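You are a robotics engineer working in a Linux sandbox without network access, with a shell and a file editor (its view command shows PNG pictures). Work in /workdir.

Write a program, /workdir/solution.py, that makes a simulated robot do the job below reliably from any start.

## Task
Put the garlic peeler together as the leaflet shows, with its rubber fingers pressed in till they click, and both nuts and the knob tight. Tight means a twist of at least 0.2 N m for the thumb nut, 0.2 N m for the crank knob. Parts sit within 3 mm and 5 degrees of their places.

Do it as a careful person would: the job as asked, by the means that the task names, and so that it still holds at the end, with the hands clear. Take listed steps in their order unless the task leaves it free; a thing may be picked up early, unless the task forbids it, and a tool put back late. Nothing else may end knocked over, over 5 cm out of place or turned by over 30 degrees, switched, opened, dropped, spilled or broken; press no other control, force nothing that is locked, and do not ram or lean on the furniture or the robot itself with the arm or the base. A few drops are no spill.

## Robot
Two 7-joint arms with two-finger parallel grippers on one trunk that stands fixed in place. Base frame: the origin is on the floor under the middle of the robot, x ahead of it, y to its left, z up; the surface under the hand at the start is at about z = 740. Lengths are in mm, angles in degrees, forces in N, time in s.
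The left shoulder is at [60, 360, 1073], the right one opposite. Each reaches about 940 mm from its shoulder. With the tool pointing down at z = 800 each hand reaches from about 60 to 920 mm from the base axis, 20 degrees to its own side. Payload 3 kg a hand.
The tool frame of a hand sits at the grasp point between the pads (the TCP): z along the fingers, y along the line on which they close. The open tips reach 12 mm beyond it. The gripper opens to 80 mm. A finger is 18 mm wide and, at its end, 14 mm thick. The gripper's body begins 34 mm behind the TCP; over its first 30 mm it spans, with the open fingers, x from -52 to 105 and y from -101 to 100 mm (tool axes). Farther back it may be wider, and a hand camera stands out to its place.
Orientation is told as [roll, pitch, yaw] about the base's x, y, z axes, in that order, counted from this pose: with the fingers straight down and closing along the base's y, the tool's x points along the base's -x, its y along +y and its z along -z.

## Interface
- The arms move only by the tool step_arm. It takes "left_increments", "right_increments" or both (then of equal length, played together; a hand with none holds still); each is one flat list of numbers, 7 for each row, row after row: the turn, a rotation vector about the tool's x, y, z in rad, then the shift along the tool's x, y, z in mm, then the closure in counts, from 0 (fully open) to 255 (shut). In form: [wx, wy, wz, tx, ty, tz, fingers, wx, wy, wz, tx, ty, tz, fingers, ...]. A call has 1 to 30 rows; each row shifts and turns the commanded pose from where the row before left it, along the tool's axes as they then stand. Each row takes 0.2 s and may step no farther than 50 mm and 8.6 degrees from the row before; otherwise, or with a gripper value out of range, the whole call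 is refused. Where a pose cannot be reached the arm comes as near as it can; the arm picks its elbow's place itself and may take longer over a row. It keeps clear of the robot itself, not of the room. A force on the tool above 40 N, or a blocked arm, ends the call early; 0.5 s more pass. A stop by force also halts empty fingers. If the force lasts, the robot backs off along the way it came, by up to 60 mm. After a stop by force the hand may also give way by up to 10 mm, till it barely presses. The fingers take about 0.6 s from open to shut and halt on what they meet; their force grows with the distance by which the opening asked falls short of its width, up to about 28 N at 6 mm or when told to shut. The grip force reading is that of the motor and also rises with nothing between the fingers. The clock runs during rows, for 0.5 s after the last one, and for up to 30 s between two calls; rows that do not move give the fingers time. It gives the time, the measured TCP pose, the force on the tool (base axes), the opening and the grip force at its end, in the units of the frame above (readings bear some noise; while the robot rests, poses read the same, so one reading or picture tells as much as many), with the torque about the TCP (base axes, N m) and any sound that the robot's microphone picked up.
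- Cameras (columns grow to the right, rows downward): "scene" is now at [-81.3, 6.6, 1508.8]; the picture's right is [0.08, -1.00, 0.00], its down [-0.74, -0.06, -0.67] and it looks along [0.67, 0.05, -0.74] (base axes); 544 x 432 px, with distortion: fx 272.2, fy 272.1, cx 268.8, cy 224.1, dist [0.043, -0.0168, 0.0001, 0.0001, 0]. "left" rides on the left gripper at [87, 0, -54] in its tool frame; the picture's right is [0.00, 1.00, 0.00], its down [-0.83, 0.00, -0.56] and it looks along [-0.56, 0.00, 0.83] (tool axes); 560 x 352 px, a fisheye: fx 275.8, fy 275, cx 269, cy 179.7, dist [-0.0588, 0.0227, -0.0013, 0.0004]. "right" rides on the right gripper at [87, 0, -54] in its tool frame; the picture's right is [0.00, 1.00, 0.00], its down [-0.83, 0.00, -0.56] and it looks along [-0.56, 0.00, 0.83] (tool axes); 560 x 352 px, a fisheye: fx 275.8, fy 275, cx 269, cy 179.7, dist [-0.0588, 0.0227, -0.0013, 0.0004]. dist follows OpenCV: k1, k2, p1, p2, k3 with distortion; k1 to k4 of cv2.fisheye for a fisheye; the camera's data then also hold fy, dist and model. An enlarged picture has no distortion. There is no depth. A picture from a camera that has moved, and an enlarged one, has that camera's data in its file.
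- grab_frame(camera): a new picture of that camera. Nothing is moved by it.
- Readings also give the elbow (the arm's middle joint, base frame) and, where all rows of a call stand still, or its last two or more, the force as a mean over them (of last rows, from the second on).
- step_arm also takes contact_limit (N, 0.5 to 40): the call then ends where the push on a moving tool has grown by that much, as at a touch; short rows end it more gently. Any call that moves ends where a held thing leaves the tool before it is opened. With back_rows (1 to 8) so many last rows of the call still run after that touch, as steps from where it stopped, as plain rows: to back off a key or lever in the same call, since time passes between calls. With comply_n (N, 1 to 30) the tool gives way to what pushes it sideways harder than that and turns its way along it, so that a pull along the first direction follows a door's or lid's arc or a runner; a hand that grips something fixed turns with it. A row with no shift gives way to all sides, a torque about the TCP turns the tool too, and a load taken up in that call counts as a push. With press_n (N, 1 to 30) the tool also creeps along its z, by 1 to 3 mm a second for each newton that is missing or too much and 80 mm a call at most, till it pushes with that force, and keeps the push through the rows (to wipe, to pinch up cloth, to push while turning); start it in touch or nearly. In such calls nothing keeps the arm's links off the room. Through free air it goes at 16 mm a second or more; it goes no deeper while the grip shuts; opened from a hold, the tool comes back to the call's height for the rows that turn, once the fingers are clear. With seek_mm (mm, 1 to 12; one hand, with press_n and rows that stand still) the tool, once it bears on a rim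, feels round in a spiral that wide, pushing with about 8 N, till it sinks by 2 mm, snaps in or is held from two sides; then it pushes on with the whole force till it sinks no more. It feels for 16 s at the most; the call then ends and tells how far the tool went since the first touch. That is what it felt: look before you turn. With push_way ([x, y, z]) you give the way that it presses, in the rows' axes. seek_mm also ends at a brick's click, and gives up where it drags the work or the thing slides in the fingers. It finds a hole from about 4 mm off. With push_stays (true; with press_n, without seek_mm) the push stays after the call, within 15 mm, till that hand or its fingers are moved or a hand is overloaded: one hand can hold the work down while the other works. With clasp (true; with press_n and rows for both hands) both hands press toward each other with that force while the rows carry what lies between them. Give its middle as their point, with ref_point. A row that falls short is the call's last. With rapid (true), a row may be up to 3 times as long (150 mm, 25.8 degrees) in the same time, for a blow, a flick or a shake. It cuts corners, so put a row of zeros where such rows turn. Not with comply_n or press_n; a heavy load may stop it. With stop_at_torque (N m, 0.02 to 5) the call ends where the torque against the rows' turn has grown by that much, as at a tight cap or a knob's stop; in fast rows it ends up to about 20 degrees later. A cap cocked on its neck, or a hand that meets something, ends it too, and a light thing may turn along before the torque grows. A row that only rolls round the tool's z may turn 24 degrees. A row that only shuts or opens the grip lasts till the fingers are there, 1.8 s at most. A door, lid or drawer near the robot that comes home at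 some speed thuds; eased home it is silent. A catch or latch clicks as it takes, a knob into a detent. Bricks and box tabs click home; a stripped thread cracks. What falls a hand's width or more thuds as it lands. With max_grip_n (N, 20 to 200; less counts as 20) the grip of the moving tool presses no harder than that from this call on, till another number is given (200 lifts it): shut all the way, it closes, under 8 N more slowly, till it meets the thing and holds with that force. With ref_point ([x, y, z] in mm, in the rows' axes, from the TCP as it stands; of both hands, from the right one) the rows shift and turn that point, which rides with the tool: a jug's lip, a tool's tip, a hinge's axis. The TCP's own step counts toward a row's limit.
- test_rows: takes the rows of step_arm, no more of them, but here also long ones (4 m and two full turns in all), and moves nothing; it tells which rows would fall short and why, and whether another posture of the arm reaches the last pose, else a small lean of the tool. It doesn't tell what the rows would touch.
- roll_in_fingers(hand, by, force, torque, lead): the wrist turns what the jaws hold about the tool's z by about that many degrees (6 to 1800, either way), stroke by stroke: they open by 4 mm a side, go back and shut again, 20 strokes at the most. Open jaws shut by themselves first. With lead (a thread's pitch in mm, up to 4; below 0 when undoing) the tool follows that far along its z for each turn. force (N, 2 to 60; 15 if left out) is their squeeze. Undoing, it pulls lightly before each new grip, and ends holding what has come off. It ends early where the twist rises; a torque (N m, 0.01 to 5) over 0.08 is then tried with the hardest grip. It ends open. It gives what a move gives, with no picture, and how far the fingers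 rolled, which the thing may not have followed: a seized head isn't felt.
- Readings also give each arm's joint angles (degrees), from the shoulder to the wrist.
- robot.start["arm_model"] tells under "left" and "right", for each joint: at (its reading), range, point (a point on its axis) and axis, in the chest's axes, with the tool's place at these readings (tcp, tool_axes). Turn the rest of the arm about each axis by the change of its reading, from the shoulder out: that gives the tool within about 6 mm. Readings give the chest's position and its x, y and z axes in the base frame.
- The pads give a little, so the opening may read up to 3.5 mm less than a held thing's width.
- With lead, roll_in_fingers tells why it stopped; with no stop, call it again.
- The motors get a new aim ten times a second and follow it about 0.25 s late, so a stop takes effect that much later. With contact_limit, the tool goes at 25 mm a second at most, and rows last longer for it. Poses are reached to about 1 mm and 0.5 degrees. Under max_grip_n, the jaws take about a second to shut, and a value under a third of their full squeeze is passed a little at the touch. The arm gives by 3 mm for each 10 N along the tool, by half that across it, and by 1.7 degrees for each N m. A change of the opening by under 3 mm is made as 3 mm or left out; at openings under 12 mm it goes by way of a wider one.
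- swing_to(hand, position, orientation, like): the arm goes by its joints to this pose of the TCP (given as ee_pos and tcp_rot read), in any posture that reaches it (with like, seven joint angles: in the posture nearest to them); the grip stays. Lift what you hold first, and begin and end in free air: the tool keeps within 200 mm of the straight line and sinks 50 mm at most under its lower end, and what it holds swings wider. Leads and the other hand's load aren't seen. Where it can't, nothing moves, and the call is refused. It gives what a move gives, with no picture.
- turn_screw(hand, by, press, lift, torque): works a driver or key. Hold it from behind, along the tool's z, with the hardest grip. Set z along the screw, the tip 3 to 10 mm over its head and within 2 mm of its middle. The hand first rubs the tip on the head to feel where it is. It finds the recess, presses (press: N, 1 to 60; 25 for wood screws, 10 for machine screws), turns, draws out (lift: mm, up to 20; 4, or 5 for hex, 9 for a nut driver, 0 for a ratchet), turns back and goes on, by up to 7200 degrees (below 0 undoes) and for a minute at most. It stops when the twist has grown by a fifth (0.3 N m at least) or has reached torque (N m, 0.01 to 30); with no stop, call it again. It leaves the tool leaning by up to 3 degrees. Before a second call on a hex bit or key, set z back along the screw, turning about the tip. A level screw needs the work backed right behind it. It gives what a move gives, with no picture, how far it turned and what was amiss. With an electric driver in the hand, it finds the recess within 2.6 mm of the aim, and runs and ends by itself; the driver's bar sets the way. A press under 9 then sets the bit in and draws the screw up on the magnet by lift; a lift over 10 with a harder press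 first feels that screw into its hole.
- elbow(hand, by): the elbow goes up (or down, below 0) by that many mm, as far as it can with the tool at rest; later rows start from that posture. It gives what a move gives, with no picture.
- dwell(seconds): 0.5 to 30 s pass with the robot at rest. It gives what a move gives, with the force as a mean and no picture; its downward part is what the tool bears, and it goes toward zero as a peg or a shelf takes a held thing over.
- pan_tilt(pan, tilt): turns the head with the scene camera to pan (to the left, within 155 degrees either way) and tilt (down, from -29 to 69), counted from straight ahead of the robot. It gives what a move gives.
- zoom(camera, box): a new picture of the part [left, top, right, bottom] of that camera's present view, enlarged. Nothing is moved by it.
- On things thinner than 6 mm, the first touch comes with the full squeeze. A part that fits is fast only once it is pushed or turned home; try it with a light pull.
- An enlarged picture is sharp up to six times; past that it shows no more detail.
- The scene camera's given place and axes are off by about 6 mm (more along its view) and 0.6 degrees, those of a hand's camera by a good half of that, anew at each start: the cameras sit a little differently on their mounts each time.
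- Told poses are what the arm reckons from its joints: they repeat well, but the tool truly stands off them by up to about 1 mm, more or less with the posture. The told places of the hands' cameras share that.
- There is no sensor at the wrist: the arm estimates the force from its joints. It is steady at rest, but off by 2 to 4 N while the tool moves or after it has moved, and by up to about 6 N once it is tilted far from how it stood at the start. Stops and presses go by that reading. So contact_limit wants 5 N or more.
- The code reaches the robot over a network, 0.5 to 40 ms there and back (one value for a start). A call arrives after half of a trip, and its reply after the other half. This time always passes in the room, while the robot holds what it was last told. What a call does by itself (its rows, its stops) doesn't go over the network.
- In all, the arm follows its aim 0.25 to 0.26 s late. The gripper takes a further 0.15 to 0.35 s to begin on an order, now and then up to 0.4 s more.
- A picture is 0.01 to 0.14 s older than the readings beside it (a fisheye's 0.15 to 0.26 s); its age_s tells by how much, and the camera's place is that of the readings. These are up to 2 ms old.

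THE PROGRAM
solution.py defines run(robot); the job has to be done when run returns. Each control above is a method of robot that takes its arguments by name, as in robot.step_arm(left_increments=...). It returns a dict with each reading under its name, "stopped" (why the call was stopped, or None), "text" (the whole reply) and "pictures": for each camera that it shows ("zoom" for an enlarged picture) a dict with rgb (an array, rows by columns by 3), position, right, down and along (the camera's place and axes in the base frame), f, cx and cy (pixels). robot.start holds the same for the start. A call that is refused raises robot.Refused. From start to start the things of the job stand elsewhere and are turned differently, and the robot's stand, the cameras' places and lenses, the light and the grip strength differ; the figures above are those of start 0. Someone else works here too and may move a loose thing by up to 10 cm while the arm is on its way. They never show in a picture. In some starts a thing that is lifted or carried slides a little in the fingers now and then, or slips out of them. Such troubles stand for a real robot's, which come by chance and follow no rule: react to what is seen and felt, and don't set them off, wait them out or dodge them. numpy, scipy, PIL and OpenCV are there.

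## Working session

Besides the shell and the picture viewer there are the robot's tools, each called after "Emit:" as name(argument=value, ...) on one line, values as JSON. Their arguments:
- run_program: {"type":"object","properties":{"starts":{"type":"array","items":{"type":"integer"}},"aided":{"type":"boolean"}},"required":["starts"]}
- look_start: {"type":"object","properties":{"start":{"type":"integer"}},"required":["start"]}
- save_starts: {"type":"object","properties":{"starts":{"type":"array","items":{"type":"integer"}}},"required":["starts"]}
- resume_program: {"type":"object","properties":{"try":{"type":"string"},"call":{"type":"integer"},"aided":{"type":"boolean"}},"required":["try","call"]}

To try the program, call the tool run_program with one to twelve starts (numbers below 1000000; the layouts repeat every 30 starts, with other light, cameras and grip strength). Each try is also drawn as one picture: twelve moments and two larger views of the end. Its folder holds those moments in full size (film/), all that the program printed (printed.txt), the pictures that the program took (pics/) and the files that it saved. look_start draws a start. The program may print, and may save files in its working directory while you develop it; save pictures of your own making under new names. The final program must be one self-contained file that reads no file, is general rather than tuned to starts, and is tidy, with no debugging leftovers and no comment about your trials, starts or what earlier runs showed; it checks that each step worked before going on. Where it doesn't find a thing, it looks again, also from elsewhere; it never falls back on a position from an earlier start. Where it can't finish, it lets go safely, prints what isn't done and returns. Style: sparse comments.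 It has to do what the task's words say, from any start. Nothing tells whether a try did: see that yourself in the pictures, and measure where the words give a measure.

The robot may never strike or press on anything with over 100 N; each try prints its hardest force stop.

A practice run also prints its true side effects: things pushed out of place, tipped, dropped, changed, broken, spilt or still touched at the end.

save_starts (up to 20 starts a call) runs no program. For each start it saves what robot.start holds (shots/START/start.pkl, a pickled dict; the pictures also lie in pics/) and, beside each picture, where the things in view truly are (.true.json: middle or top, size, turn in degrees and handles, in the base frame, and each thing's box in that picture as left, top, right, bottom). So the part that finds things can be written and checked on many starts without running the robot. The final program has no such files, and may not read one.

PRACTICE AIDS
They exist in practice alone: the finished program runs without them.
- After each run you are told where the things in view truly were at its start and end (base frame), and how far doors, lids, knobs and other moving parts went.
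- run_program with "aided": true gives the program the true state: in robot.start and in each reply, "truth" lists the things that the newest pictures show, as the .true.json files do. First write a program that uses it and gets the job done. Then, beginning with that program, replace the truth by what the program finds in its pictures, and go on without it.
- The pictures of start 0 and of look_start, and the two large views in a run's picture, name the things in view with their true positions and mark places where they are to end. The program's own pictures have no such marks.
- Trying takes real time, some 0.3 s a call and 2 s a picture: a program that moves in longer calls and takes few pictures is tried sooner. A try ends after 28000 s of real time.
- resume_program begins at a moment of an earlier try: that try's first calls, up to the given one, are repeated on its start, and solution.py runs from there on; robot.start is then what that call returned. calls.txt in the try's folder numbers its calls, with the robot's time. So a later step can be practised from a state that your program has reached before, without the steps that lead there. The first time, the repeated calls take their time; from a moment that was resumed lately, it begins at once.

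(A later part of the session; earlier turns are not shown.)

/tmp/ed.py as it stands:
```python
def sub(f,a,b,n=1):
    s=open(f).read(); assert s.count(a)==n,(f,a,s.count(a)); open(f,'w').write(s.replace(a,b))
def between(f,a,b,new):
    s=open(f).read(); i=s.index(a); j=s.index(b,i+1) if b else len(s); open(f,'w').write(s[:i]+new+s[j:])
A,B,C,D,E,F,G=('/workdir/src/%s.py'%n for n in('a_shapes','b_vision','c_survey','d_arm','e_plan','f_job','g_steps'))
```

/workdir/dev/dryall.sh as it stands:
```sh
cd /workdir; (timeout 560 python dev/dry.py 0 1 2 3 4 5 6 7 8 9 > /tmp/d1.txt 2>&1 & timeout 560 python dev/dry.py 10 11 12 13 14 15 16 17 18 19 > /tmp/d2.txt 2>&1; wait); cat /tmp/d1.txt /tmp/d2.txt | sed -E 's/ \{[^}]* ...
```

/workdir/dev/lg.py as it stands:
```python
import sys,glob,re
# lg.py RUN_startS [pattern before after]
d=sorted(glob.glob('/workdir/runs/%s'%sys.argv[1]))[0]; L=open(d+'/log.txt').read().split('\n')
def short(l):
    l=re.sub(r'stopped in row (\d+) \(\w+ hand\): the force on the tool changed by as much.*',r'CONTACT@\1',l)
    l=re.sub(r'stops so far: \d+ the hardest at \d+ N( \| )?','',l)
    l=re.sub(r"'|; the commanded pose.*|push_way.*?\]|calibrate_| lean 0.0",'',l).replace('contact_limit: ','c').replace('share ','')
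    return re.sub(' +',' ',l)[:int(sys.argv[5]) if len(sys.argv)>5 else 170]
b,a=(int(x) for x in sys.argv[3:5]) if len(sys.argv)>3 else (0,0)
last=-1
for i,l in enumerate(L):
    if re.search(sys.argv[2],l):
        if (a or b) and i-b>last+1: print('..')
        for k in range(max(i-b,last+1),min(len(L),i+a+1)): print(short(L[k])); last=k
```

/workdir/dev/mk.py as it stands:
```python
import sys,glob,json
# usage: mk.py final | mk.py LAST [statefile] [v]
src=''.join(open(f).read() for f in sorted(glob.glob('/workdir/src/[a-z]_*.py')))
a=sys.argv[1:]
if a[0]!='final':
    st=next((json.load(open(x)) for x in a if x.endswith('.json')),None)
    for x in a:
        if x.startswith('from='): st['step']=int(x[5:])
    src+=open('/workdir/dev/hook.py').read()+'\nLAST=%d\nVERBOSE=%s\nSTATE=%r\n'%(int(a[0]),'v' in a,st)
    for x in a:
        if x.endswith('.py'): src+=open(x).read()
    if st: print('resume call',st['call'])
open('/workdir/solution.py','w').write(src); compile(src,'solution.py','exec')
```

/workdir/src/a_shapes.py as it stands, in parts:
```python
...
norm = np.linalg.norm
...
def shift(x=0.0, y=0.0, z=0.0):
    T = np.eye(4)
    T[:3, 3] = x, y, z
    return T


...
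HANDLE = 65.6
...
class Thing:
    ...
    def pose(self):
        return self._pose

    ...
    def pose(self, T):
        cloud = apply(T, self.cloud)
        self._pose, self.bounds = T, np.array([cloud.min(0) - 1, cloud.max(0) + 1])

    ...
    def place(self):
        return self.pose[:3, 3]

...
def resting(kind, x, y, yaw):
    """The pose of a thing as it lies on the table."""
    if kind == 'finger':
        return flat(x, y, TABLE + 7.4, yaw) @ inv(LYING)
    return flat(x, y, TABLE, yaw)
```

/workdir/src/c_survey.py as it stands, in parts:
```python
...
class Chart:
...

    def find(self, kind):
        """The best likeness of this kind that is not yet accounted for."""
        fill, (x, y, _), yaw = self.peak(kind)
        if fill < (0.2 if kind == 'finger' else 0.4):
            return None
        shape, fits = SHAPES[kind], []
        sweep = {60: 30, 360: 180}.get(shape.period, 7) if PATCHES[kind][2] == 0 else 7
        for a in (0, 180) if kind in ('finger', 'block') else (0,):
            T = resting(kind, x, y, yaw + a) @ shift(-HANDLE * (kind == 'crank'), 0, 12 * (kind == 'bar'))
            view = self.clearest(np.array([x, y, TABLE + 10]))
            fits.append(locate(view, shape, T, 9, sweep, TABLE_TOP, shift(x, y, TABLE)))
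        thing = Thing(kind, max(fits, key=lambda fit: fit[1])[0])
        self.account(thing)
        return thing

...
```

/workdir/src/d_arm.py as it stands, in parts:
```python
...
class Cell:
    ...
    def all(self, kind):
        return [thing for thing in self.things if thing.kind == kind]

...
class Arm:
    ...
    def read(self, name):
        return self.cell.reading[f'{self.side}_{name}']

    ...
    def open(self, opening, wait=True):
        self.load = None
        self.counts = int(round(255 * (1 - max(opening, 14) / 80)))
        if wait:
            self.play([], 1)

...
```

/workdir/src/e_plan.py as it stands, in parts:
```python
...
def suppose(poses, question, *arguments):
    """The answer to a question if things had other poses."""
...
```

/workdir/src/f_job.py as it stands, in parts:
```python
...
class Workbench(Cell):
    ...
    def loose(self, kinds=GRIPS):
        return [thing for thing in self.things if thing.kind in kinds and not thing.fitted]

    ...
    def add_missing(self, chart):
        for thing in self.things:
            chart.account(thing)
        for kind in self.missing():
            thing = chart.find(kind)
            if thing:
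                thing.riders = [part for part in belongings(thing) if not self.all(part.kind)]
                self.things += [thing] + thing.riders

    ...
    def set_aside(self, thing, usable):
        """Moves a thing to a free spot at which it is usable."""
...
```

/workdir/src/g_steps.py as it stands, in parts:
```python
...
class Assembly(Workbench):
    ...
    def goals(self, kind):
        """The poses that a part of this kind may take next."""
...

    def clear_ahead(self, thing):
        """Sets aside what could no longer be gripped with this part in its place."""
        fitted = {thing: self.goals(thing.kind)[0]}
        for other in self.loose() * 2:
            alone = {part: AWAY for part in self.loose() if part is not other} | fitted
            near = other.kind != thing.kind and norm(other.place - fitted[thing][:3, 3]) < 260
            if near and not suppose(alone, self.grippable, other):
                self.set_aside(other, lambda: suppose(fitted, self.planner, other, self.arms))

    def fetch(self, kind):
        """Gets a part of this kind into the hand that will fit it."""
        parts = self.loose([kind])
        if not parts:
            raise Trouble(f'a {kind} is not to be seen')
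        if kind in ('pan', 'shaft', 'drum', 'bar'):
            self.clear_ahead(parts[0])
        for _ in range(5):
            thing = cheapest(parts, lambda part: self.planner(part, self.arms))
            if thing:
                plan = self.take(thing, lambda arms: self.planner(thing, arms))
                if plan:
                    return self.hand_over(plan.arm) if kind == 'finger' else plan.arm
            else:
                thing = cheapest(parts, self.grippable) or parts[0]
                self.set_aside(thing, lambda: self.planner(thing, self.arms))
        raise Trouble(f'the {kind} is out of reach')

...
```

```bash
cd /workdir; python - <<'EOF'
exec(open('/tmp/ed.py').read())
between(G,"    def clear_ahead","    def fetch",'''    def clear_ahead(self, kind):
        """Sets aside what could no longer be gripped once the next part is in its place."""
        goal = self.goals(kind)[0]
        for other in [part for part in self.loose() if norm(part.place - goal[:3, 3]) < 260] * 2:
            fitted = {part: goal for part in self.loose([kind]) if part is not other}
            alone = {part: AWAY for part in self.loose() if part is not other} | fitted
            if fitted and other.kind != 'shaft' and not suppose(alone, self.grippable, other):
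                self.set_aside(other, lambda: suppose(fitted, self.planner, other, self.arms))

''')
sub(G,"""        if kind in ('pan', 'shaft', 'drum', 'bar'):
            self.clear_ahead(parts[0])
""","""        self.clear_ahead(kind)
""")
EOF
sh dev/dryall.sh
```

```text
0 27s  Mfir0.9 Mfir3.9 Mfil4.0 nu:l3.1 
1 48s  Mfil1.0 Mfil1.5 Mdrr0.2 Mfil6.9 Mbal2.8 Mbul1.9 bu:r2.8 
2 26s  Mfir3.9 Mdrr0.3 Mfir4.1 Mbar2.4 Mcrl2.1 
3 22s  Mfir4.0 Mbar2.8 bu:l3.3 
4 24s  Mfil3.9 Mfir4.5 Mbal2.8 
5 13s  Mfil0.8 Mbal0.9 
6 23s  Mfil0.9 Mfir1.0 Mbar0.8 Mfir3.2 
7 37s  Mfir3.3 Mdrr0.3 Mfir3.3 Mfir3.8 ba:l2.7 
8 26s  Mfil0.7 Mfil5.6 Mfir4.5 Mbal2.6 
9 27s  Mfil1.6 Mfil1.5 Mfir3.5 Mbal3.2 
10 32s  Mfil1.9 Mfil3.8 Mbar2.3 
11 27s  Mfil1.9 Mfil1.4 Mfil6.4 ba:l2.7 bu:r2.1 
12 32s  fi:l2.0 Mfir2.4 Mfir4.1 Mdrr0.2 Mfil3.6 ba:l3.5 
13 21s  Mfil1.9 Mfir7.6 
14 24s  Mfir0.8 Mfil1.1 Mfir2.8 Mbal2.5 
15 21s  Mfir3.2 Mfil3.4 Mbal2.5 nu:l3.3 
16 44s  Mfir3.7 Mfil3.6 Mfil5.2 Mbar4.2 
17 32s  Mfil1.3 Mfil1.2/1.5 Mfir1.5 Mfil3.4 Mbal4.8 
18 20s  fi:r2.0 Mfil0.7 Mfir3.5 ba:r3.6 nu:l2.6/0.9 Mknr1.6 
19 21s  fi:r2.8 Mfil2.3 Mfil3.5 bu:l2.8 
```

```bash
cd /workdir; python - <<'EOF'
exec(open('/tmp/ed.py').read())
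sub(C,"""    def find(self, kind):
        \"\"\"The best likeness of this kind that is not yet accounted for.\"\"\"
""","""    def find(self, kind, things):
        \"\"\"The best likeness of this kind that is not yet accounted for.\"\"\"
""")
sub(C,"""        for a in (0, 180) if kind in ('finger', 'block') else (0,):
            T = resting(kind, x, y, yaw + a) @ shift(-HANDLE * (kind == 'crank'), 0, 12 * (kind == 'bar'))
""","""        on_rails = kind == 'bar' and all(norm(t.place[:2] - (x, y)) < 20 for t in things if t.kind == 'rails')
        if kind == 'bar' and not on_rails:
            x, y = (x, y) + 0.015 * np.subtract((x, y), self.views[0].pose[:2, 3])
        for a in (0, 180) if kind in ('finger', 'block') else (0,):
            T = resting(kind, x, y, yaw + a) @ shift(-HANDLE * (kind == 'crank'), 0, 12 * on_rails)
""")
sub(F,"chart.find(kind)","chart.find(kind, self.things)")
EOF
(timeout 500 python dev/mock.py 1 2 > /tmp/m1.txt 2>&1 & timeout 500 python dev/mock.py 4 6 > /tmp/m2.txt 2>&1; wait); cut -c1-220 /tmp/m1.txt /tmp/m2.txt; python dev/mk.py 16
```

```text
1 75s calls 507 zooms 142 t 1049 pa:l ro:r fi:r fi:r fi:l fi:l PUT fi:l fi:l PUT fi:r dr:r PUT fi:l PUT fi:r sh:l ba:l PUT bu:l PUT dr:r ba:l nu:r nu:r bu:r cr:l kn:l
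     HIT left -1 at [473. -60. 752.] in slide<lower<put_down<set_aside<fetch
     HIT left -1 at [ 480. -190.  754.] in slide<lower<put_down<set_aside<clear_ahead<fetch
     HIT right -1 at [577. 102. 848.] in slide<press<press_home<insert
     HIT right -4 at [577. 102. 843.] in slide<let_go
2 56s calls 490 zooms 142 t 1011 pa:l ro:r fi:r fi:l fi:l fi:r fi:r PUT fi:r dr:l PUT fi:r PUT fi:r sh:l ba:r PUT dr:l ba:l nu:r nu:l bu:l cr:l PUT cr:l kn:r
     HIT right -1 at [450.  60. 755.] in slide<lower<put_down<set_aside<fetch
     HIT right -1 at [470. 240. 753.] in slide<lower<put_down<set_aside<clear_ahead<fetch
     HIT left -1 at [510.  60. 754.] in slide<lower<put_down<set_aside<fetch
4 48s calls 466 zooms 138 t 965 pa:l ro:l fi:r fi:l fi:l fi:l fi:r PUT fi:l fi:r PUT fi:l sh:l ba:r PUT dr:l ba:l nu:l nu:l bu:r cr:l kn:l
     HIT right -1 at [450.  -0. 754.] in slide<lower<put_down<set_aside<fetch
     HIT right -1 at [560. 240. 754.] in slide<lower<put_down<set_aside<clear_ahead<fetch
6 48s calls 465 zooms 138 t 935 pa:l ro:r fi:r fi:r fi:l fi:l PUT fi:l fi:l PUT fi:r ba:l PUT fi:r PUT fi:r sh:l dr:l ba:l nu:l nu:l bu:l cr:l kn:l
     HIT left -1 at [450.  30. 752.] in slide<lower<put_down<set_aside<fetch
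     HIT left -1 at [540. 240. 752.] in slide<lower<put_down<set_aside<clear_ahead<fetch
     HIT right -1 at [450.  30. 754.] in slide<lower<put_down<set_aside<fetch
```

Emit:
run_program(starts=[1,2,4,6,7,8,9,10], aided=true)

```text
start 1: the program ran to its end; ended at 1329 s after 634 calls; force stops 0; side effects: none; picture: runs/027_start1/film.png
truly, at the start (base frame, mm): peeler base middle [585.0, 100.0, 798.0], turned -90.0 degrees; skin pan middle [572.0, 371.0, 751.0], turned -105.0 degrees; peeler rotor middle [385.0, 311.0, 757.0], turned -88.0 degrees; drive shaft middle [390.0, -197.0, 790.0], turned -90.0 degrees; peeling drum middle [644.0, -172.0, 776.0], turned 7.0 degrees; bearing bar middle [463.0, 100.0, 757.0], turned -90.0 degrees; brass bush middle [692.0, 49.0, 749.0], turned -173.0 degrees; peeler crank middle [362.0, 507.0, 764.0], turned -155.0 degrees; rubber finger middle [571.0, -57.0, 747.0], turned -96.0 degrees; rubber finger middle [392.0, 184.0, 747.0], turned 77.0 degrees; rubber finger middle [332.0, -245.0, 747.0], turned -179.0 degrees; rubber finger middle [466.0, -155.0, 747.0], turned -166.0 degrees; rubber finger middle [303.0, 15.0, 747.0], turned -120.0 degrees; rubber finger middle [369.0, 57.0, 747.0], turned 128.0 degrees; thumb nut middle [329.0, 125.0, 748.0], turned 174.0 degrees; thumb nut middle [399.0, 112.0, 748.0], turned -124.0 degrees
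truly, at the end (base frame, mm): peeler base middle [585.0, 100.0, 798.0], turned -90.0 degrees; skin pan middle [586.0, 100.0, 766.0], turned 126.0 degrees; peeler rotor middle [585.0, 100.0, 783.0], turned -147.0 degrees; drive shaft middle [390.0, -197.0, 790.0], turned -90.0 degrees; peeling drum middle [659.0, -182.0, 776.0], turned -6.0 degrees; bearing bar middle [463.0, 100.0, 757.0], turned -90.0 degrees; brass bush middle [692.0, 49.0, 749.0], turned -173.0 degrees; peeler crank middle [362.0, 507.0, 764.0], turned -155.0 degrees; rubber finger middle [571.0, -57.0, 747.0], turned -96.0 degrees; rubber finger middle [392.0, 184.0, 747.0], turned 77.0 degrees; rubber finger middle [622.0, 82.0, 787.0], turned 135.0 degrees; rubber finger middle [619.0, 123.0, 787.0], turned 59.0 degrees; rubber finger middle [648.0, 120.0, 779.0], turned 13.0 degrees; rubber finger middle [369.0, 57.0, 747.0], turned 128.0 degrees; thumb nut middle [329.0, 125.0, 748.0], turned 174.0 degrees; thumb nut middle [399.0, 112.0, 748.0], turned -124.0 degrees
Trouble: the finger is not where it was
Trouble: the finger is out of reach
Trouble: the finger is out of reach
Trouble: the finger is out of reach
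Trouble: the finger is out of reach
Trouble: the finger is out of reach
Trouble: the finger is out of reach
Trouble: the finger is out of reach
Trouble: the finger is out of reach
Trouble: the finger is out of reach
step 4 Traceback (most recent call last):
  File "solution.py", line 1772, in run
    job.persist(_traced(job.fit),STEPS[i])
    ~~~~~~~~~~~^^^^^^^^^^^^^^^^^^^^^^^^^^^
  File "solution.py", line 1635, in persist
    raise Trouble('giving up')
<run_path>.Trouble: giving up

start 2: the program ran to its end; ended at 2037 s after 909 calls; force stops 0; side effects: none; picture: runs/027_start2/film.png
truly, at the start (base frame, mm): peeler base middle [698.0, 56.0, 798.0], turned 96.0 degrees; skin pan middle [689.0, 339.0, 751.0], turned 68.0 degrees; peeler rotor middle [495.0, 260.0, 757.0], turned -90.0 degrees; drive shaft middle [484.0, -220.0, 790.0], turned -92.0 degrees; peeling drum middle [673.0, -175.0, 776.0], turned -90.0 degrees; bearing bar middle [562.0, 65.0, 757.0], turned -92.0 degrees; brass bush middle [465.0, 12.0, 749.0], turned -16.0 degrees; peeler crank middle [483.0, 433.0, 764.0], turned 157.0 degrees; rubber finger middle [402.0, -267.0, 747.0], turned -14.0 degrees; rubber finger middle [463.0, 76.0, 747.0], turned 136.0 degrees; rubber finger middle [579.0, -226.0, 747.0], turned 78.0 degrees; rubber finger middle [452.0, -300.0, 747.0], turned -144.0 degrees; rubber finger middle [397.0, 110.0, 747.0], turned -161.0 degrees; rubber finger middle [684.0, -283.0, 747.0], turned -69.0 degrees; thumb nut middle [412.0, -204.0, 748.0], turned -80.0 degrees; thumb nut middle [408.0, 158.0, 748.0], turned -38.0 degrees
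truly, at the end (base frame, mm): peeler base middle [698.0, 56.0, 798.0], turned 96.0 degrees; skin pan middle [697.0, 56.0, 766.0], turned 104.0 degrees; peeler rotor middle [697.0, 56.0, 782.0], turned -42.0 degrees; peeling drum middle [698.0, 56.0, 794.0], turned -28.0 degrees; bearing bar middle [697.0, 56.0, 837.0], turned 96.0 degrees; brass bush middle [698.0, 55.0, 841.0], turned 6.0 degrees; peeler crank middle [696.0, 23.0, 874.0], turned -93.0 degrees; rubber finger middle [689.0, 16.0, 787.0], turned -126.0 degrees; rubber finger middle [705.0, 96.0, 787.0], turned 62.0 degrees; rubber finger middle [736.0, 69.0, 787.0], turned -118.0 degrees; rubber finger middle [667.0, 83.0, 787.0], turned 178.0 degrees; thumb nut middle [688.0, 153.0, 850.0], turned -132.0 degrees; thumb nut middle [708.0, -42.0, 850.0], turned -123.0 degrees; crank knob middle [698.0, 55.0, 872.0], turned -48.0 degrees
Trouble: the pan is not where it was
Trouble: the rotor has slid in the hand
Trouble: the rotor has slid in the hand
Trouble: the rotor has slid in the hand
Trouble: the right arm falls short
Trouble: the finger could not be gripped
all done, real 2925

start 4: the program ran to its end; ended at 1915 s after 855 calls; force stops 0; side effects: none; picture: runs/027_start4/film.png
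truly, at the start (base frame, mm): peeler base middle [699.0, 49.0, 798.0], turned -91.0 degrees; skin pan middle [688.0, 321.0, 751.0], turned -170.0 degrees; peeler rotor middle [484.0, 280.0, 757.0], turned 92.0 degrees; drive shaft middle [490.0, -247.0, 790.0], turned -90.0 degrees; peeling drum middle [663.0, -177.0, 776.0], turned -8.0 degrees; bearing bar middle [578.0, 52.0, 757.0], turned -89.0 degrees; brass bush middle [435.0, 145.0, 749.0], turned 74.0 degrees; peeler crank middle [633.0, 532.0, 764.0], turned 96.0 degrees; rubber finger middle [549.0, -180.0, 747.0], turned -108.0 degrees; rubber finger middle [397.0, -161.0, 747.0], turned -25.0 degrees; rubber finger middle [406.0, -84.0, 747.0], turned -37.0 degrees; rubber finger middle [511.0, 5.0, 747.0], turned -81.0 degrees; rubber finger middle [637.0, -286.0, 747.0], turned 155.0 degrees; rubber finger middle [432.0, 9.0, 747.0], turned 32.0 degrees; thumb nut middle [487.0, 64.0, 748.0], turned -167.0 degrees; thumb nut middle [497.0, -51.0, 748.0], turned 49.0 degrees
truly, at the end (base frame, mm): peeler base middle [699.0, 49.0, 798.0], turned -91.0 degrees; skin pan middle [699.0, 49.0, 766.0], turned -123.0 degrees; peeler rotor middle [698.0, 50.0, 782.0], turned -40.0 degrees; drive shaft middle [699.0, 49.0, 830.0], turned -159.0 degrees; peeling drum middle [699.0, 49.0, 794.0], turned 19.0 degrees; bearing bar middle [699.0, 49.0, 837.0], turned -91.0 degrees; brass bush middle [699.0, 49.0, 841.0], turned 57.0 degrees; peeler crank middle [697.0, 16.0, 874.0], turned -93.0 degrees; rubber finger middle [706.0, 90.0, 787.0], turned 99.0 degrees; rubber finger middle [691.0, 9.0, 787.0], turned 49.0 degrees; rubber finger middle [730.0, 23.0, 787.0], turned -14.0 degrees; rubber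 finger middle [660.0, 36.0, 787.0], turned 172.0 degrees; rubber finger middle [667.0, 76.0, 787.0], turned -76.0 degrees; rubber finger middle [737.0, 64.0, 787.0], turned 75.0 degrees; thumb nut middle [701.0, 147.0, 850.0], turned 156.0 degrees; thumb nut middle [697.0, -49.0, 850.0], turned 21.0 degrees
Trouble: the finger has slid in the hand
Trouble: the right arm falls short
all done, real 2827

start 6: the program ran to its end; ended at 1701 s after 739 calls; force stops 0; side effects: none; picture: runs/027_start6/film.png
truly, at the start (base frame, mm): peeler base middle [693.0, 66.0, 798.0], turned -104.0 degrees; skin pan middle [723.0, 332.0, 751.0], turned -97.0 degrees; peeler rotor middle [505.0, 267.0, 757.0], turned 169.0 degrees; drive shaft middle [490.0, -247.0, 790.0], turned -90.0 degrees; peeling drum middle [712.0, -164.0, 776.0], turned -72.0 degrees; bearing bar middle [563.0, 50.0, 757.0], turned -90.0 degrees; brass bush middle [478.0, -52.0, 749.0], turned -159.0 degrees; peeler crank middle [608.0, 501.0, 764.0], turned -139.0 degrees; rubber finger middle [541.0, -272.0, 747.0], turned -132.0 degrees; rubber finger middle [412.0, -188.0, 747.0], turned 139.0 degrees; rubber finger middle [596.0, -321.0, 747.0], turned 89.0 degrees; rubber finger middle [648.0, -292.0, 747.0], turned 96.0 degrees; rubber finger middle [423.0, -39.0, 747.0], turned -105.0 degrees; rubber finger middle [558.0, -174.0, 747.0], turned 74.0 degrees; thumb nut middle [497.0, 2.0, 748.0], turned 60.0 degrees; thumb nut middle [500.0, 105.0, 748.0], turned -175.0 degrees
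truly, at the end (base frame, mm): peeler base middle [692.0, 66.0, 798.0], turned -104.0 degrees; skin pan middle [693.0, 66.0, 766.0], turned -165.0 degrees; peeler rotor middle [692.0, 66.0, 782.0], turned 113.0 degrees; drive shaft middle [692.0, 66.0, 830.0], turned -64.0 degrees; peeling drum middle [693.0, 66.0, 794.0], turned -5.0 degrees; bearing bar middle [692.0, 66.0, 837.0], turned 76.0 degrees; brass bush middle [692.0, 66.0, 841.0], turned -145.0 degrees; peeler crank middle [677.0, 37.0, 874.0], turned -118.0 degrees; rubber finger middle [676.0, 104.0, 787.0], turned -105.0 degrees; rubber finger middle [667.0, 34.0, 787.0], turned -4.0 degrees; rubber finger middle [733.0, 61.0, 787.0], turned -154.0 degrees; rubber finger middle [708.0, 29.0, 787.0], turned -99.0 degrees; rubber finger middle [717.0, 99.0, 787.0], turned 27.0 degrees; rubber finger middle [652.0, 72.0, 787.0], turned -24.0 degrees; thumb nut middle [668.0, -29.0, 850.0], turned 7.0 degrees; thumb nut middle [716.0, 161.0, 850.0], turned 141.0 degrees
Trouble: the finger is out of reach
all done, real 2528

start 7: the program ran to its end; ended at 1709 s after 720 calls; force stops 0; side effects: none; picture: runs/027_start7/film.png
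truly, at the start (base frame, mm): peeler base middle [660.0, -21.0, 798.0], turned -86.0 degrees; skin pan middle [621.0, 234.0, 751.0], turned -105.0 degrees; peeler rotor middle [442.0, 226.0, 757.0], turned 9.0 degrees; drive shaft middle [490.0, -320.0, 790.0], turned -76.0 degrees; peeling drum middle [620.0, -235.0, 776.0], turned -90.0 degrees; bearing bar middle [520.0, -12.0, 757.0], turned -75.0 degrees; brass bush middle [432.0, -123.0, 749.0], turned 117.0 degrees; peeler crank middle [426.0, 378.0, 764.0], turned -177.0 degrees; rubber finger middle [636.0, -333.0, 747.0], turned -173.0 degrees; rubber finger middle [364.0, -228.0, 747.0], turned -21.0 degrees; rubber finger middle [359.0, 50.0, 747.0], turned 116.0 degrees; rubber finger middle [350.0, -141.0, 747.0], turned 26.0 degrees; rubber finger middle [512.0, -201.0, 747.0], turned -69.0 degrees; rubber finger middle [513.0, -364.0, 747.0], turned -19.0 degrees; thumb nut middle [430.0, 68.0, 748.0], turned -132.0 degrees; thumb nut middle [409.0, -61.0, 748.0], turned -8.0 degrees
truly, at the end (base frame, mm): peeler base middle [659.0, -21.0, 798.0], turned -87.0 degrees; skin pan middle [659.0, -21.0, 766.0], turned -136.0 degrees; peeler rotor middle [659.0, -21.0, 782.0], turned -102.0 degrees; drive shaft middle [659.0, -21.0, 830.0], turned -160.0 degrees; peeling drum middle [660.0, -21.0, 794.0], turned 126.0 degrees; bearing bar middle [659.0, -22.0, 837.0], turned -87.0 degrees; brass bush middle [659.0, -21.0, 841.0], turned 134.0 degrees; peeler crank middle [657.0, -54.0, 874.0], turned -93.0 degrees; rubber finger middle [628.0, 7.0, 787.0], turned -26.0 degrees; rubber finger middle [620.0, -33.0, 787.0], turned -30.0 degrees; rubber finger middle [650.0, -61.0, 787.0], turned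 -130.0 degrees; rubber finger middle [689.0, -49.0, 787.0], turned -15.0 degrees; rubber finger middle [668.0, 19.0, 787.0], turned -146.0 degrees; rubber finger middle [698.0, -9.0, 787.0], turned -23.0 degrees; thumb nut middle [664.0, -119.0, 850.0], turned 164.0 degrees; thumb nut middle [653.0, 77.0, 850.0], turned -33.0 degrees
all done, real 2777

start 8: the program ran to its end; ended at 1883 s after 1005 calls; force stops 1, the hardest at 40 N; side effects: peeler nut is still touched; picture: runs/027_start8/film.png
truly, at the start (base frame, mm): peeler base middle [711.0, 95.0, 798.0], turned -92.0 degrees; skin pan middle [714.0, 388.0, 751.0], turned 154.0 degrees; peeler rotor middle [474.0, 347.0, 757.0], turned 12.0 degrees; drive shaft middle [500.0, -189.0, 790.0], turned -88.0 degrees; peeling drum middle [682.0, -166.0, 776.0], turned -88.0 degrees; bearing bar middle [576.0, 94.0, 757.0], turned -92.0 degrees; brass bush middle [418.0, 210.0, 749.0], turned 46.0 degrees; peeler crank middle [465.0, 471.0, 764.0], turned -175.0 degrees; rubber finger middle [616.0, 253.0, 747.0], turned -167.0 degrees; rubber finger middle [500.0, 18.0, 747.0], turned 145.0 degrees; rubber finger middle [443.0, -121.0, 747.0], turned -112.0 degrees; rubber finger middle [556.0, -150.0, 747.0], turned -40.0 degrees; rubber finger middle [389.0, -78.0, 747.0], turned 134.0 degrees; rubber finger middle [416.0, -29.0, 747.0], turned -105.0 degrees; thumb nut middle [485.0, 166.0, 748.0], turned 169.0 degrees; thumb nut middle [429.0, 34.0, 748.0], turned 126.0 degrees
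truly, at the end (base frame, mm): peeler base middle [709.0, 102.0, 798.0], turned -93.0 degrees; skin pan middle [710.0, 102.0, 766.0], turned 129.0 degrees; peeler rotor middle [709.0, 102.0, 782.0], turned -35.0 degrees; drive shaft middle [709.0, 102.0, 830.0], turned -34.0 degrees; peeling drum middle [710.0, 102.0, 794.0], turned -15.0 degrees; bearing bar middle [709.0, 102.0, 837.0], turned -93.0 degrees; brass bush middle [418.0, 210.0, 749.0], turned 46.0 degrees; peeler crank middle [465.0, 471.0, 764.0], turned -175.0 degrees; rubber finger middle [713.0, 143.0, 787.0], turned -60.0 degrees; rubber finger middle [746.0, 120.0, 787.0], turned -121.0 degrees; rubber finger middle [676.0, 126.0, 787.0], turned -49.0 degrees; rubber finger middle [672.0, 85.0, 787.0], turned 43.0 degrees; rubber finger middle [743.0, 79.0, 787.0], turned -54.0 degrees; rubber finger middle [706.0, 61.0, 787.0], turned 135.0 degrees; thumb nut middle [760.0, 153.0, 922.0], turned -167.0 degrees; thumb nut middle [715.0, 200.0, 850.0], turned 144.0 degrees
Trouble: the pan has slid in the hand
Trouble: the pan has slid in the hand
Trouble: the nut does not get tight
Trouble: the base is not where it was
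Trouble: the base is not where it was
Trouble: the base is not where it was
Trouble: the base is not where it was
Trouble: the base is not where it was
Trouble: the base is not where it was
step 11 Traceback (most recent call last):
  File "solution.py", line 1772, in run
    job.persist(_traced(job.fit),STEPS[i])
    ~~~~~~~~~~~^^^^^^^^^^^^^^^^^^^^^^^^^^^
  File "solution.py", line 1635, in persist
    raise Trouble('giving up')
<run_path>.Trouble: giving up

start 9: the program ran to its end; ended at 2048 s after 1040 calls; force stops 0; side effects: peeler nut is still touched; picture: runs/027_start9/film.png
truly, at the start (base frame, mm): peeler base middle [593.0, 144.0, 798.0], turned -99.0 degrees; skin pan middle [598.0, 462.0, 751.0], turned 88.0 degrees; peeler rotor middle [369.0, 378.0, 757.0], turned -130.0 degrees; drive shaft middle [390.0, -147.0, 790.0], turned -90.0 degrees; peeling drum middle [598.0, -93.0, 776.0], turned -95.0 degrees; bearing bar middle [455.0, 138.0, 757.0], turned -92.0 degrees; brass bush middle [595.0, 337.0, 749.0], turned -101.0 degrees; peeler crank middle [396.0, 513.0, 764.0], turned -151.0 degrees; rubber finger middle [339.0, -208.0, 747.0], turned -80.0 degrees; rubber finger middle [300.0, -58.0, 747.0], turned -142.0 degrees; rubber finger middle [375.0, 55.0, 747.0], turned 102.0 degrees; rubber finger middle [477.0, -46.0, 747.0], turned 110.0 degrees; rubber finger middle [433.0, -195.0, 747.0], turned -126.0 degrees; rubber finger middle [313.0, -149.0, 747.0], turned 71.0 degrees; thumb nut middle [506.0, 340.0, 748.0], turned 98.0 degrees; thumb nut middle [319.0, 66.0, 748.0], turned -122.0 degrees
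truly, at the end (base frame, mm): peeler base middle [592.0, 144.0, 798.0], turned -99.0 degrees; skin pan middle [593.0, 144.0, 766.0], turned -29.0 degrees; peeler rotor middle [592.0, 144.0, 782.0], turned -158.0 degrees; drive shaft middle [592.0, 144.0, 830.0], turned -37.0 degrees; peeling drum middle [593.0, 144.0, 794.0], turned -86.0 degrees; bearing bar middle [592.0, 144.0, 837.0], turned -99.0 degrees; brass bush middle [595.0, 337.0, 749.0], turned -101.0 degrees; peeler crank middle [396.0, 513.0, 764.0], turned -151.0 degrees; rubber finger middle [554.0, 129.0, 787.0], turned 85.0 degrees; rubber finger middle [625.0, 119.0, 787.0], turned 111.0 degrees; rubber finger middle [630.0, 159.0, 787.0], turned -128.0 degrees; rubber finger middle [560.0, 169.0, 787.0], turned 100.0 degrees; rubber finger middle [587.0, 103.0, 787.0], turned 24.0 degrees; rubber finger middle [598.0, 185.0, 787.0], turned -42.0 degrees; thumb nut middle [607.0, 241.0, 850.0], turned 44.0 degrees; thumb nut middle [646.0, 190.0, 927.0], turned 66.0 degrees
Trouble: the finger is not where it was
Trouble: the nut does not get tight
Trouble: the base is not where it was
Trouble: the base is not where it was
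Trouble: the base is not where it was
Trouble: the base is not where it was
Trouble: the base is not where it was
Trouble: the base is not where it was
step 11 Traceback (most recent call last):
  File "solution.py", line 1772, in run
    job.persist(_traced(job.fit),STEPS[i])
    ~~~~~~~~~~~^^^^^^^^^^^^^^^^^^^^^^^^^^^
  File "solution.py", line 1635, in persist
    raise Trouble('giving up')
<run_path>.Trouble: giving up

start 10: the program ran to its end; ended at 1693 s after 787 calls; force stops 0; side effects: none; picture: runs/027_start10/film.png
truly, at the start (base frame, mm): peeler base middle [633.0, 147.0, 798.0], turned -95.0 degrees; skin pan middle [665.0, 377.0, 751.0], turned 11.0 degrees; peeler rotor middle [425.0, 400.0, 757.0], turned 109.0 degrees; drive shaft middle [440.0, -147.0, 790.0], turned -90.0 degrees; peeling drum middle [694.0, -195.0, 776.0], turned 50.0 degrees; bearing bar middle [508.0, 143.0, 757.0], turned -94.0 degrees; brass bush middle [432.0, 194.0, 749.0], turned -127.0 degrees; peeler crank middle [505.0, 551.0, 764.0], turned -124.0 degrees; rubber finger middle [393.0, -185.0, 747.0], turned -83.0 degrees; rubber finger middle [497.0, -88.0, 747.0], turned 38.0 degrees; rubber finger middle [380.0, 26.0, 747.0], turned 107.0 degrees; rubber finger middle [503.0, -234.0, 747.0], turned 155.0 degrees; rubber finger middle [419.0, -242.0, 747.0], turned 17.0 degrees; rubber finger middle [342.0, -10.0, 747.0], turned 173.0 degrees; thumb nut middle [444.0, 258.0, 748.0], turned -152.0 degrees; thumb nut middle [540.0, 416.0, 748.0], turned -133.0 degrees
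truly, at the end (base frame, mm): peeler base middle [633.0, 146.0, 798.0], turned -95.0 degrees; skin pan middle [633.0, 146.0, 766.0], turned -66.0 degrees; peeler rotor middle [632.0, 146.0, 782.0], turned 85.0 degrees; drive shaft middle [632.0, 146.0, 830.0], turned -38.0 degrees; peeling drum middle [634.0, 146.0, 794.0], turned 122.0 degrees; bearing bar middle [633.0, 146.0, 837.0], turned -95.0 degrees; brass bush middle [432.0, 194.0, 749.0], turned -127.0 degrees; peeler crank middle [505.0, 551.0, 764.0], turned -124.0 degrees; rubber finger middle [599.0, 170.0, 787.0], turned -76.0 degrees; rubber finger middle [595.0, 129.0, 787.0], turned -17.0 degrees; rubber finger middle [636.0, 187.0, 787.0], turned -50.0 degrees; rubber finger middle [670.0, 163.0, 787.0], turned -125.0 degrees; rubber finger middle [629.0, 106.0, 787.0], turned 82.0 degrees; rubber finger middle [666.0, 123.0, 787.0], turned 115.0 degrees; thumb nut middle [624.0, 49.0, 850.0], turned 166.0 degrees; thumb nut middle [641.0, 244.0, 850.0], turned 171.0 degrees
Trouble: the finger is not where it was
Trouble: the finger could not be gripped
Trouble: the drum slipped out of the fingers
Trouble: the nut does not get tight
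Trouble: the nut is out of reach
Trouble: the nut is out of reach
Trouble: the nut is not where it was
Trouble: the nut is out of reach
Trouble: the nut is out of reach
Trouble: the nut is out of reach
step 12 Traceback (most recent call last):
  File "solution.py", line 1772, in run
    job.persist(_traced(job.fit),STEPS[i])
    ~~~~~~~~~~~^^^^^^^^^^^^^^^^^^^^^^^^^^^
  File "solution.py", line 1635, in persist
    raise Trouble('giving up')
<run_path>.Trouble: giving up
```

```bash
cd /workdir
python dev/lg.py 027_start8 '== step 11' 0 50 210 | cut -c1-260
```

```text
..
== step 11 nut call 603 t 1028 real 1001
 [140] l spot nut 0.83 d[ 1.2 -0.4 0.8] r[-0. -0. -0.6] -> [430.4 33.8 740.8] yaw 6.1
 [141] l spot nut 0.90 d[-0.3 0.2 -0. ] r[-0. 0. -0.1] -> [430. 33.9 740.8] yaw -114.0
 both 0.59 d[ 0.3 -0.1 0.1] -> [430.3 33.8 740.9] yaw -114.0
 #609 t1038 l {c9} p[430.7 33.9 756.5] e[0.4 0.1 -0.0] F[0 1 1] w36.9 
 > grasp nut [430. 34. 741.] w26.8/27.0 cost 0.0 gap 28.0
 [142] l check_hold nut 0.93 d[-0.3 0.6 0.3] r[-0.2 0. -0. ] -> [430.5 33.3 780.8] yaw -114.0
 TRUTH {name: thumb nut, centre: [747.0, 135.0, 921.0], yaw: 178.0, tilt: 0, foot_top_z: [913.0, 930.0]}
 [143] l spot stud 0.85 d[0.2 0.9 0.5] r[ 0. 0. -0.] -> [716.4 192.5 740.4] yaw 87.8
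 TRUTH {name: thumb nut, centre: [716.0, 192.0, 874.0], yaw: 178.0, tilt: 0, foot_top_z: [865.0, 882.0]}
 [144] l check_hold nut 0.84 d[-0.1 -0. 0.1] r[0. 0.1 0.1] -> [716.9 191.4 866. ] yaw -62.3 lean 0.2
 #622 t1055 l {c9} p[715.8 192.2 872.0] e[0.2 -0.4 15.7] F[0 0 0] w26.8 CONTACT@6
 > lower left [ 0. -0.3 14.2] tilt 0.3 F[0.0, -0.1, -0.2]
 #623 t1058 l {press_n: 10 seek_mm: 3 } p[714.7 192.3 866.2] e[-1.1 0.1 -5.8] F[0 0 0] w26.8 the left tool went since the first touch: [-1.0 0.3 -5.8] | stopped in row 3 (left hand): it sank and bears again or 
 > pressed snap False left [-1.2 -0.2 8.4] tilt 0.2 F[0.4, -0.2, 0.1]
 TRUTH {name: thumb nut, centre: [715.0, 193.0, 855.0], yaw: 177.0, tilt: 0, foot_top_z: [847.0, 863.0]}
 keys [stopped, text, t, chest position, chest axes, head pan, tilt, fingers rolled, strokes, truth, pictures]
 #624 t1109 roll_in_fingers l {hand: left by: 720 force: 25 torque: 0.28 lead: 1.5} p[715.1 191.9 864.0] e[0.4 -0.4 -2.2] F[-1 1 0] w41.9 [6 37 10 96 -8 48 -44] fingers rolled: 720.0 | strokes: 6
 #626 t1154 roll_in_fingers l {hand: left by: 720 force: 25 torque: 0.28 lead: 1.5} p[714.4 191.9 861.2] e[-2.0 -0.6 -1.7] F[0 0 -1] w41.3 [-16 43 35 97 -31 50 -167] fingers rolled: 720.0 | strokes: 5
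 TRUTH {name: thumb nut, centre: [715.0, 193.0, 850.0], yaw: 175.0, tilt: 0, foot_top_z: [842.0, 858.0]}
 #628 t1202 roll_in_fingers l {hand: left by: 720 force: 25 torque: 0.28 lead: 1.5} p[714.6 191.9 856.7] e[-1.8 -0.6 -3.2] F[0 2 -1] w41.3 [-16 44 36 97 -32 50 -167] fingers rolled: 720.0 | strokes: 5
 > twist 0.28
 TRUTH {name: rubber finger, centre: [674.0, 76.0, 787.0], yaw: 44.0, tilt: 0, foot_top_z: [767.0, 807.0]}
 > twist 0.13
 TRUTH {name: rubber finger, centre: [746.0, 115.0, 787.0], yaw: -119.0, tilt: 0, foot_top_z: [767.0, 807.0]}
 TRUTH {name: rubber finger, centre: [744.0, 74.0, 787.0], yaw: -52.0, tilt: 0, foot_top_z: [767.0, 807.0]}
 #652 t1264 roll_in_fingers l {hand: left by: 720 force: 25 torque: 0.28 lead: 1.5} p[711.4 184.6 857.2] e[-8.2 -10.3 0.6] F[0 1 -2] w42.1 [-1 39 19 97 -16 47 -74] fingers rolled: 62.0 | strokes: 4 | stopped: t
 > twist 0.21
 TRUTH {name: skin pan, centre: [709.0, 97.0, 766.0], yaw: 132.0, tilt: 0, foot_top_z: [755.0, 777.0]}
 TRUTH {name: peeler rotor, centre: [709.0, 97.0, 782.0], yaw: -32.0, tilt: 0, foot_top_z: [765.0, 800.0]}
 TRUTH {name: rubber finger, centre: [711.0, 138.0, 787.0], yaw: -58.0, tilt: 0, foot_top_z: [767.0, 807.0]}
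 TRUTH {name: rubber finger, centre: [674.0, 119.0, 787.0], yaw: -47.0, tilt: 0, foot_top_z: [767.0, 807.0]}
 TRUTH {name: thumb nut, centre: [711.0, 195.0, 850.0], yaw: 150.0, tilt: 0, foot_top_z: [842.0, 858.0]}
 #665 t1308 roll_in_fingers l {hand: left by: 720 force: 25 torque: 0.28 lead: 1.5} p[710.3 194.2 856.0] e[-6.5 1.9 -1.3] F[0 0 1] w41.3 [6 37 10 98 -8 46 -29] fingers rolled: 85.0 | strokes: 4 | stopped: the t
 TRUTH {name: peeling drum, centre: [709.0, 97.0, 794.0], yaw: -13.0, tilt: 0, foot_top_z: [758.0, 831.0]}
 TRUTH {name: peeler base, centre: [709.0, 101.0, 798.0], yaw: -92.0, tilt: 0, foot_top_z: [740.0, 856.0]}
 TRUTH {name: skin pan, centre: [709.0, 101.0, 766.0], yaw: 130.0, tilt: 0, foot_top_z: [755.0, 777.0]}
 TRUTH {name: peeler rotor, centre: [709.0, 101.0, 782.0], yaw: -34.0, tilt: 0, foot_top_z: [765.0, 800.0]}
 TRUTH {name: drive shaft, centre: [708.0, 101.0, 830.0], yaw: -34.0, tilt: 0, foot_top_z: [786.0, 873.0]}
 TRUTH {name: peeling drum, centre: [709.0, 100.0, 794.0], yaw: -14.0, tilt: 0, foot_top_z: [758.0, 831.0]}
 TRUTH {name: bearing bar, centre: [708.0, 100.0, 837.0], yaw: -92.0, tilt: 0, foot_top_z: [832.0, 842.0]}
 TRUTH {name: rubber finger, centre: [711.0, 142.0, 787.0], yaw: -59.0, tilt: 0, foot_top_z: [767.0, 807.0]}
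 TRUTH {name: rubber finger, centre: [745.0, 119.0, 787.0], yaw: -120.0, tilt: 0, foot_top_z: [767.0, 807.0]}
 TRUTH {name: rubber finger, centre: [674.0, 124.0, 787.0], yaw: -48.0, tilt: 0, foot_top_z: [767.0, 807.0]}
 TRUTH {name: rubber finger, centre: [672.0, 83.0, 787.0], yaw: 44.0, tilt: 0, foot_top_z: [767.0, 807.0]}
 TRUTH {name: rubber finger, centre: [743.0, 78.0, 787.0], yaw: -53.0, tilt: 0, foot_top_z: [767.0, 807.0]}
 TRUTH {name: rubber finger, centre: [706.0, 60.0, 787.0], yaw: 136.0, tilt: 0, foot_top_z: [767.0, 807.0]}
 TRUTH {name: thumb nut, centre: [713.0, 199.0, 850.0], yaw: 147.0, tilt: 0, foot_top_z: [842.0, 858.0]}
 > twist 0.34
 > twist 0.25
 TRUTH {name: thumb nut, centre: [716.0, 200.0, 850.0], yaw: 145.0, tilt: 0, foot_top_z: [842.0, 858.0]}
```

```bash
cd /workdir; for s in 2 4 6 7 8 9 10; do echo "--- $s"; python dev/lg.py 027_start$s 'roll_in|twist|== step 1[1-5]' 0 0 330 | sed -E 's/roll_in_fingers//; s/\{hand.*1.5\}//; s/F\[[^]]*\] w[0-9.]* \[[^]]*\]//; s/fingers rolled/r/; s/strokes/s/; s/ > twist/ T/; s/#[0-9]* t[0-9]* //; s/call.*//' | tr '\n' ' ' | sed 's/== step/\n/g' | sed -E 's/p\[[0-9. -]* ([0-9.]*)\] e\[([-0-9.]*) ([-0-9.]*) [-0-9.]*\]/z\1(\2,\3)/g; s/ \| s: /\//g; s/ +/ /g' | cut -c1-900; done
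```

```text
--- 2

 11 nut r z864.1(-0.1,-0.3) r: 720.0/6 r z861.4(0.8,-1.1) r: 720.0/5 r z858.1(0.4,-0.8) r: 720.0/5 T 0.58 T 0.64 
 12 nut l z864.0(-0.2,-0.4) r: 720.0/5 l z859.3(-0.2,0.3) r: 720.0/5 l z857.5(0.6,-0.0) r: 720.0/5 T 0.41 T 0.48 
 13 bush 
 14 crank 
 15 knob l z883.3(-0.2,1.2) r: 720.0/6 l z881.2(-1.4,1.1) r: 720.0/5 l z876.7(-1.1,1.2) r: 720.0/5 T 0.23 l z876.2(-0.3,-1.3) r: 63.0/2 | stopped: the twist at the wrist rose to the torque asked for T 0.45 T 0.51 
--- 4

 11 nut l z862.9(0.1,-0.3) r: 720.0/6 l z858.6(0.3,0.1) r: 720.0/5 l z856.2(-0.1,0.5) r: 720.0/5 T 0.34 T 0.44 
 12 nut l z863.4(-0.4,1.1) r: 720.0/6 l z859.2(-0.2,-0.2) r: 720.0/5 l z857.0(-0.1,-0.2) r: 720.0/5 T 0.59 T 0.40 
 13 bush 
 14 crank 
 15 knob l z883.4(-1.5,-0.2) r: 720.0/5 l z877.8(-0.4,0.8) r: 720.0/5 l z875.2(-0.0,1.3) r: 720.0/5 T 0.18 l z877.7(0.3,1.0) r: 53.0/2 | stopped: the twist at the wrist rose to the torque asked for T 0.46 T 0.39 
--- 6

 11 nut l z863.7(0.7,-0.5) r: 720.0/5 l z859.7(-0.7,0.2) r: 720.0/5 l z858.6(-0.7,0.2) r: 720.0/5 T 0.53 T 0.41 
 12 nut l z863.2(-0.4,-0.1) r: 720.0/6 l z860.1(-0.8,-0.4) r: 720.0/5 l z858.6(-1.2,-0.2) r: 720.0/5 T 0.40 T 0.51 
 13 bush 
 14 crank 
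 15 knob l z883.4(-0.4,-0.1) r: 720.0/5 l z878.8(0.1,0.1) r: 720.0/5 l z877.0(-0.5,0.5) r: 720.0/5 T 0.37 T 0.44 
--- 7

 11 nut r z863.2(0.0,0.5) r: 720.0/6 r z860.6(0.6,-0.6) r: 720.0/5 r z855.8(0.6,-1.3) r: 720.0/5 T 0.41 T 0.48 
 12 nut l z863.3(-0.1,0.4) r: 720.0/6 l z858.7(-1.1,0.3) r: 720.0/5 l z856.7(-1.2,0.3) r: 720.0/5 T 0.45 T 0.44 
 13 bush 
 14 crank 
 15 knob l z883.4(-1.1,1.3) r: 720.0/5 l z880.2(-1.5,1.2) r: 720.0/5 l z876.9(-0.8,0.3) r: 720.0/5 T 0.18 l z877.9(-0.4,-0.1) r: 43.0/2 | stopped: the twist at the wrist rose to the torque asked for T 0.43 T 0.31 
--- 8

 11 nut l z864.0(0.4,-0.4) r: 720.0/6 l z861.2(-2.0,-0.6) r: 720.0/5 l z856.7(-1.8,-0.6) r: 720.0/5 T 0.28 T 0.13 l z857.2(-8.2,-10.3) r: 62.0/4 | stopped: the twist at the wrist rose to the torque asked for T 0.21 l z856.0(-6.5,1.9) r: 85.0/4 | stopped: the twist at the wrist rose to the torque asked for T 0.34 T 0.25 l z859.4(0.5,-4.8) r: 0.0/2 | stopped: the twist at the wrist rose to the torque asked for T 0.13 l z857.1(1.5,5.6) r: 1.0/2 | stopped: the twist at the wrist rose to the torque asked for T 0.13 
--- 9

 11 nut l z864.0(0.3,-0.7) r: 720.0/5 l z861.7(-0.4,-0.9) r: 720.0/5 l z856.6(-0.7,-0.9) r: 720.0/5 T 0.28 T 0.11 l z856.5(-0.1,0.0) r: 1.0/2 | stopped: the twist at the wrist rose to the torque asked for T 0.17 l z857.5(0.3,-1.1) r: 11.0/2 | stopped: the twist at the wrist rose to the torque asked for T 0.29 T 0.22 l z858.0(0.1,-2.4) r: 11.0/2 | stopped: the twist at the wrist rose to the torque asked for T 0.27 T 0.24 l z858.6(0.0,-5.0) r: 1.0/2 | stopped: the twist at the wrist rose to the torque asked for T 0.33 T 0.24 
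--- 10

 11 nut l z864.1(-0.4,-0.3) r: 720.0/5 l z858.5(-0.0,0.2) r: 720.0/5 l z855.8(-0.8,0.3) r: 720.0/5 T 0.51 T 0.51 
 12 nut r z863.2(-0.4,-1.3) r: 720.0/6 r z860.4(-0.4,-0.2) r: 720.0/5 r z858.1(0.2,-0.4) r: 720.0/5 T 0.31 T 0.19 r z856.9(0.3,-0.5) r: 295.0/5 | stopped: the twist at the wrist rose to the torque asked for T 0.23 r z857.6(-0.6,-1.2) r: 509.0/9 | stopped: the twist at the wrist rose to the torque asked for T 0.16 r z859.2(0.0,-1.0) r: 0.0/2 | stopped: the twist at the wrist rose to the torque asked for T 0.21 r z856.8(-0.6,0.3) r: 0.0/2 | stopped: the twist at the wrist rose to the torque asked for T 0.18 
```

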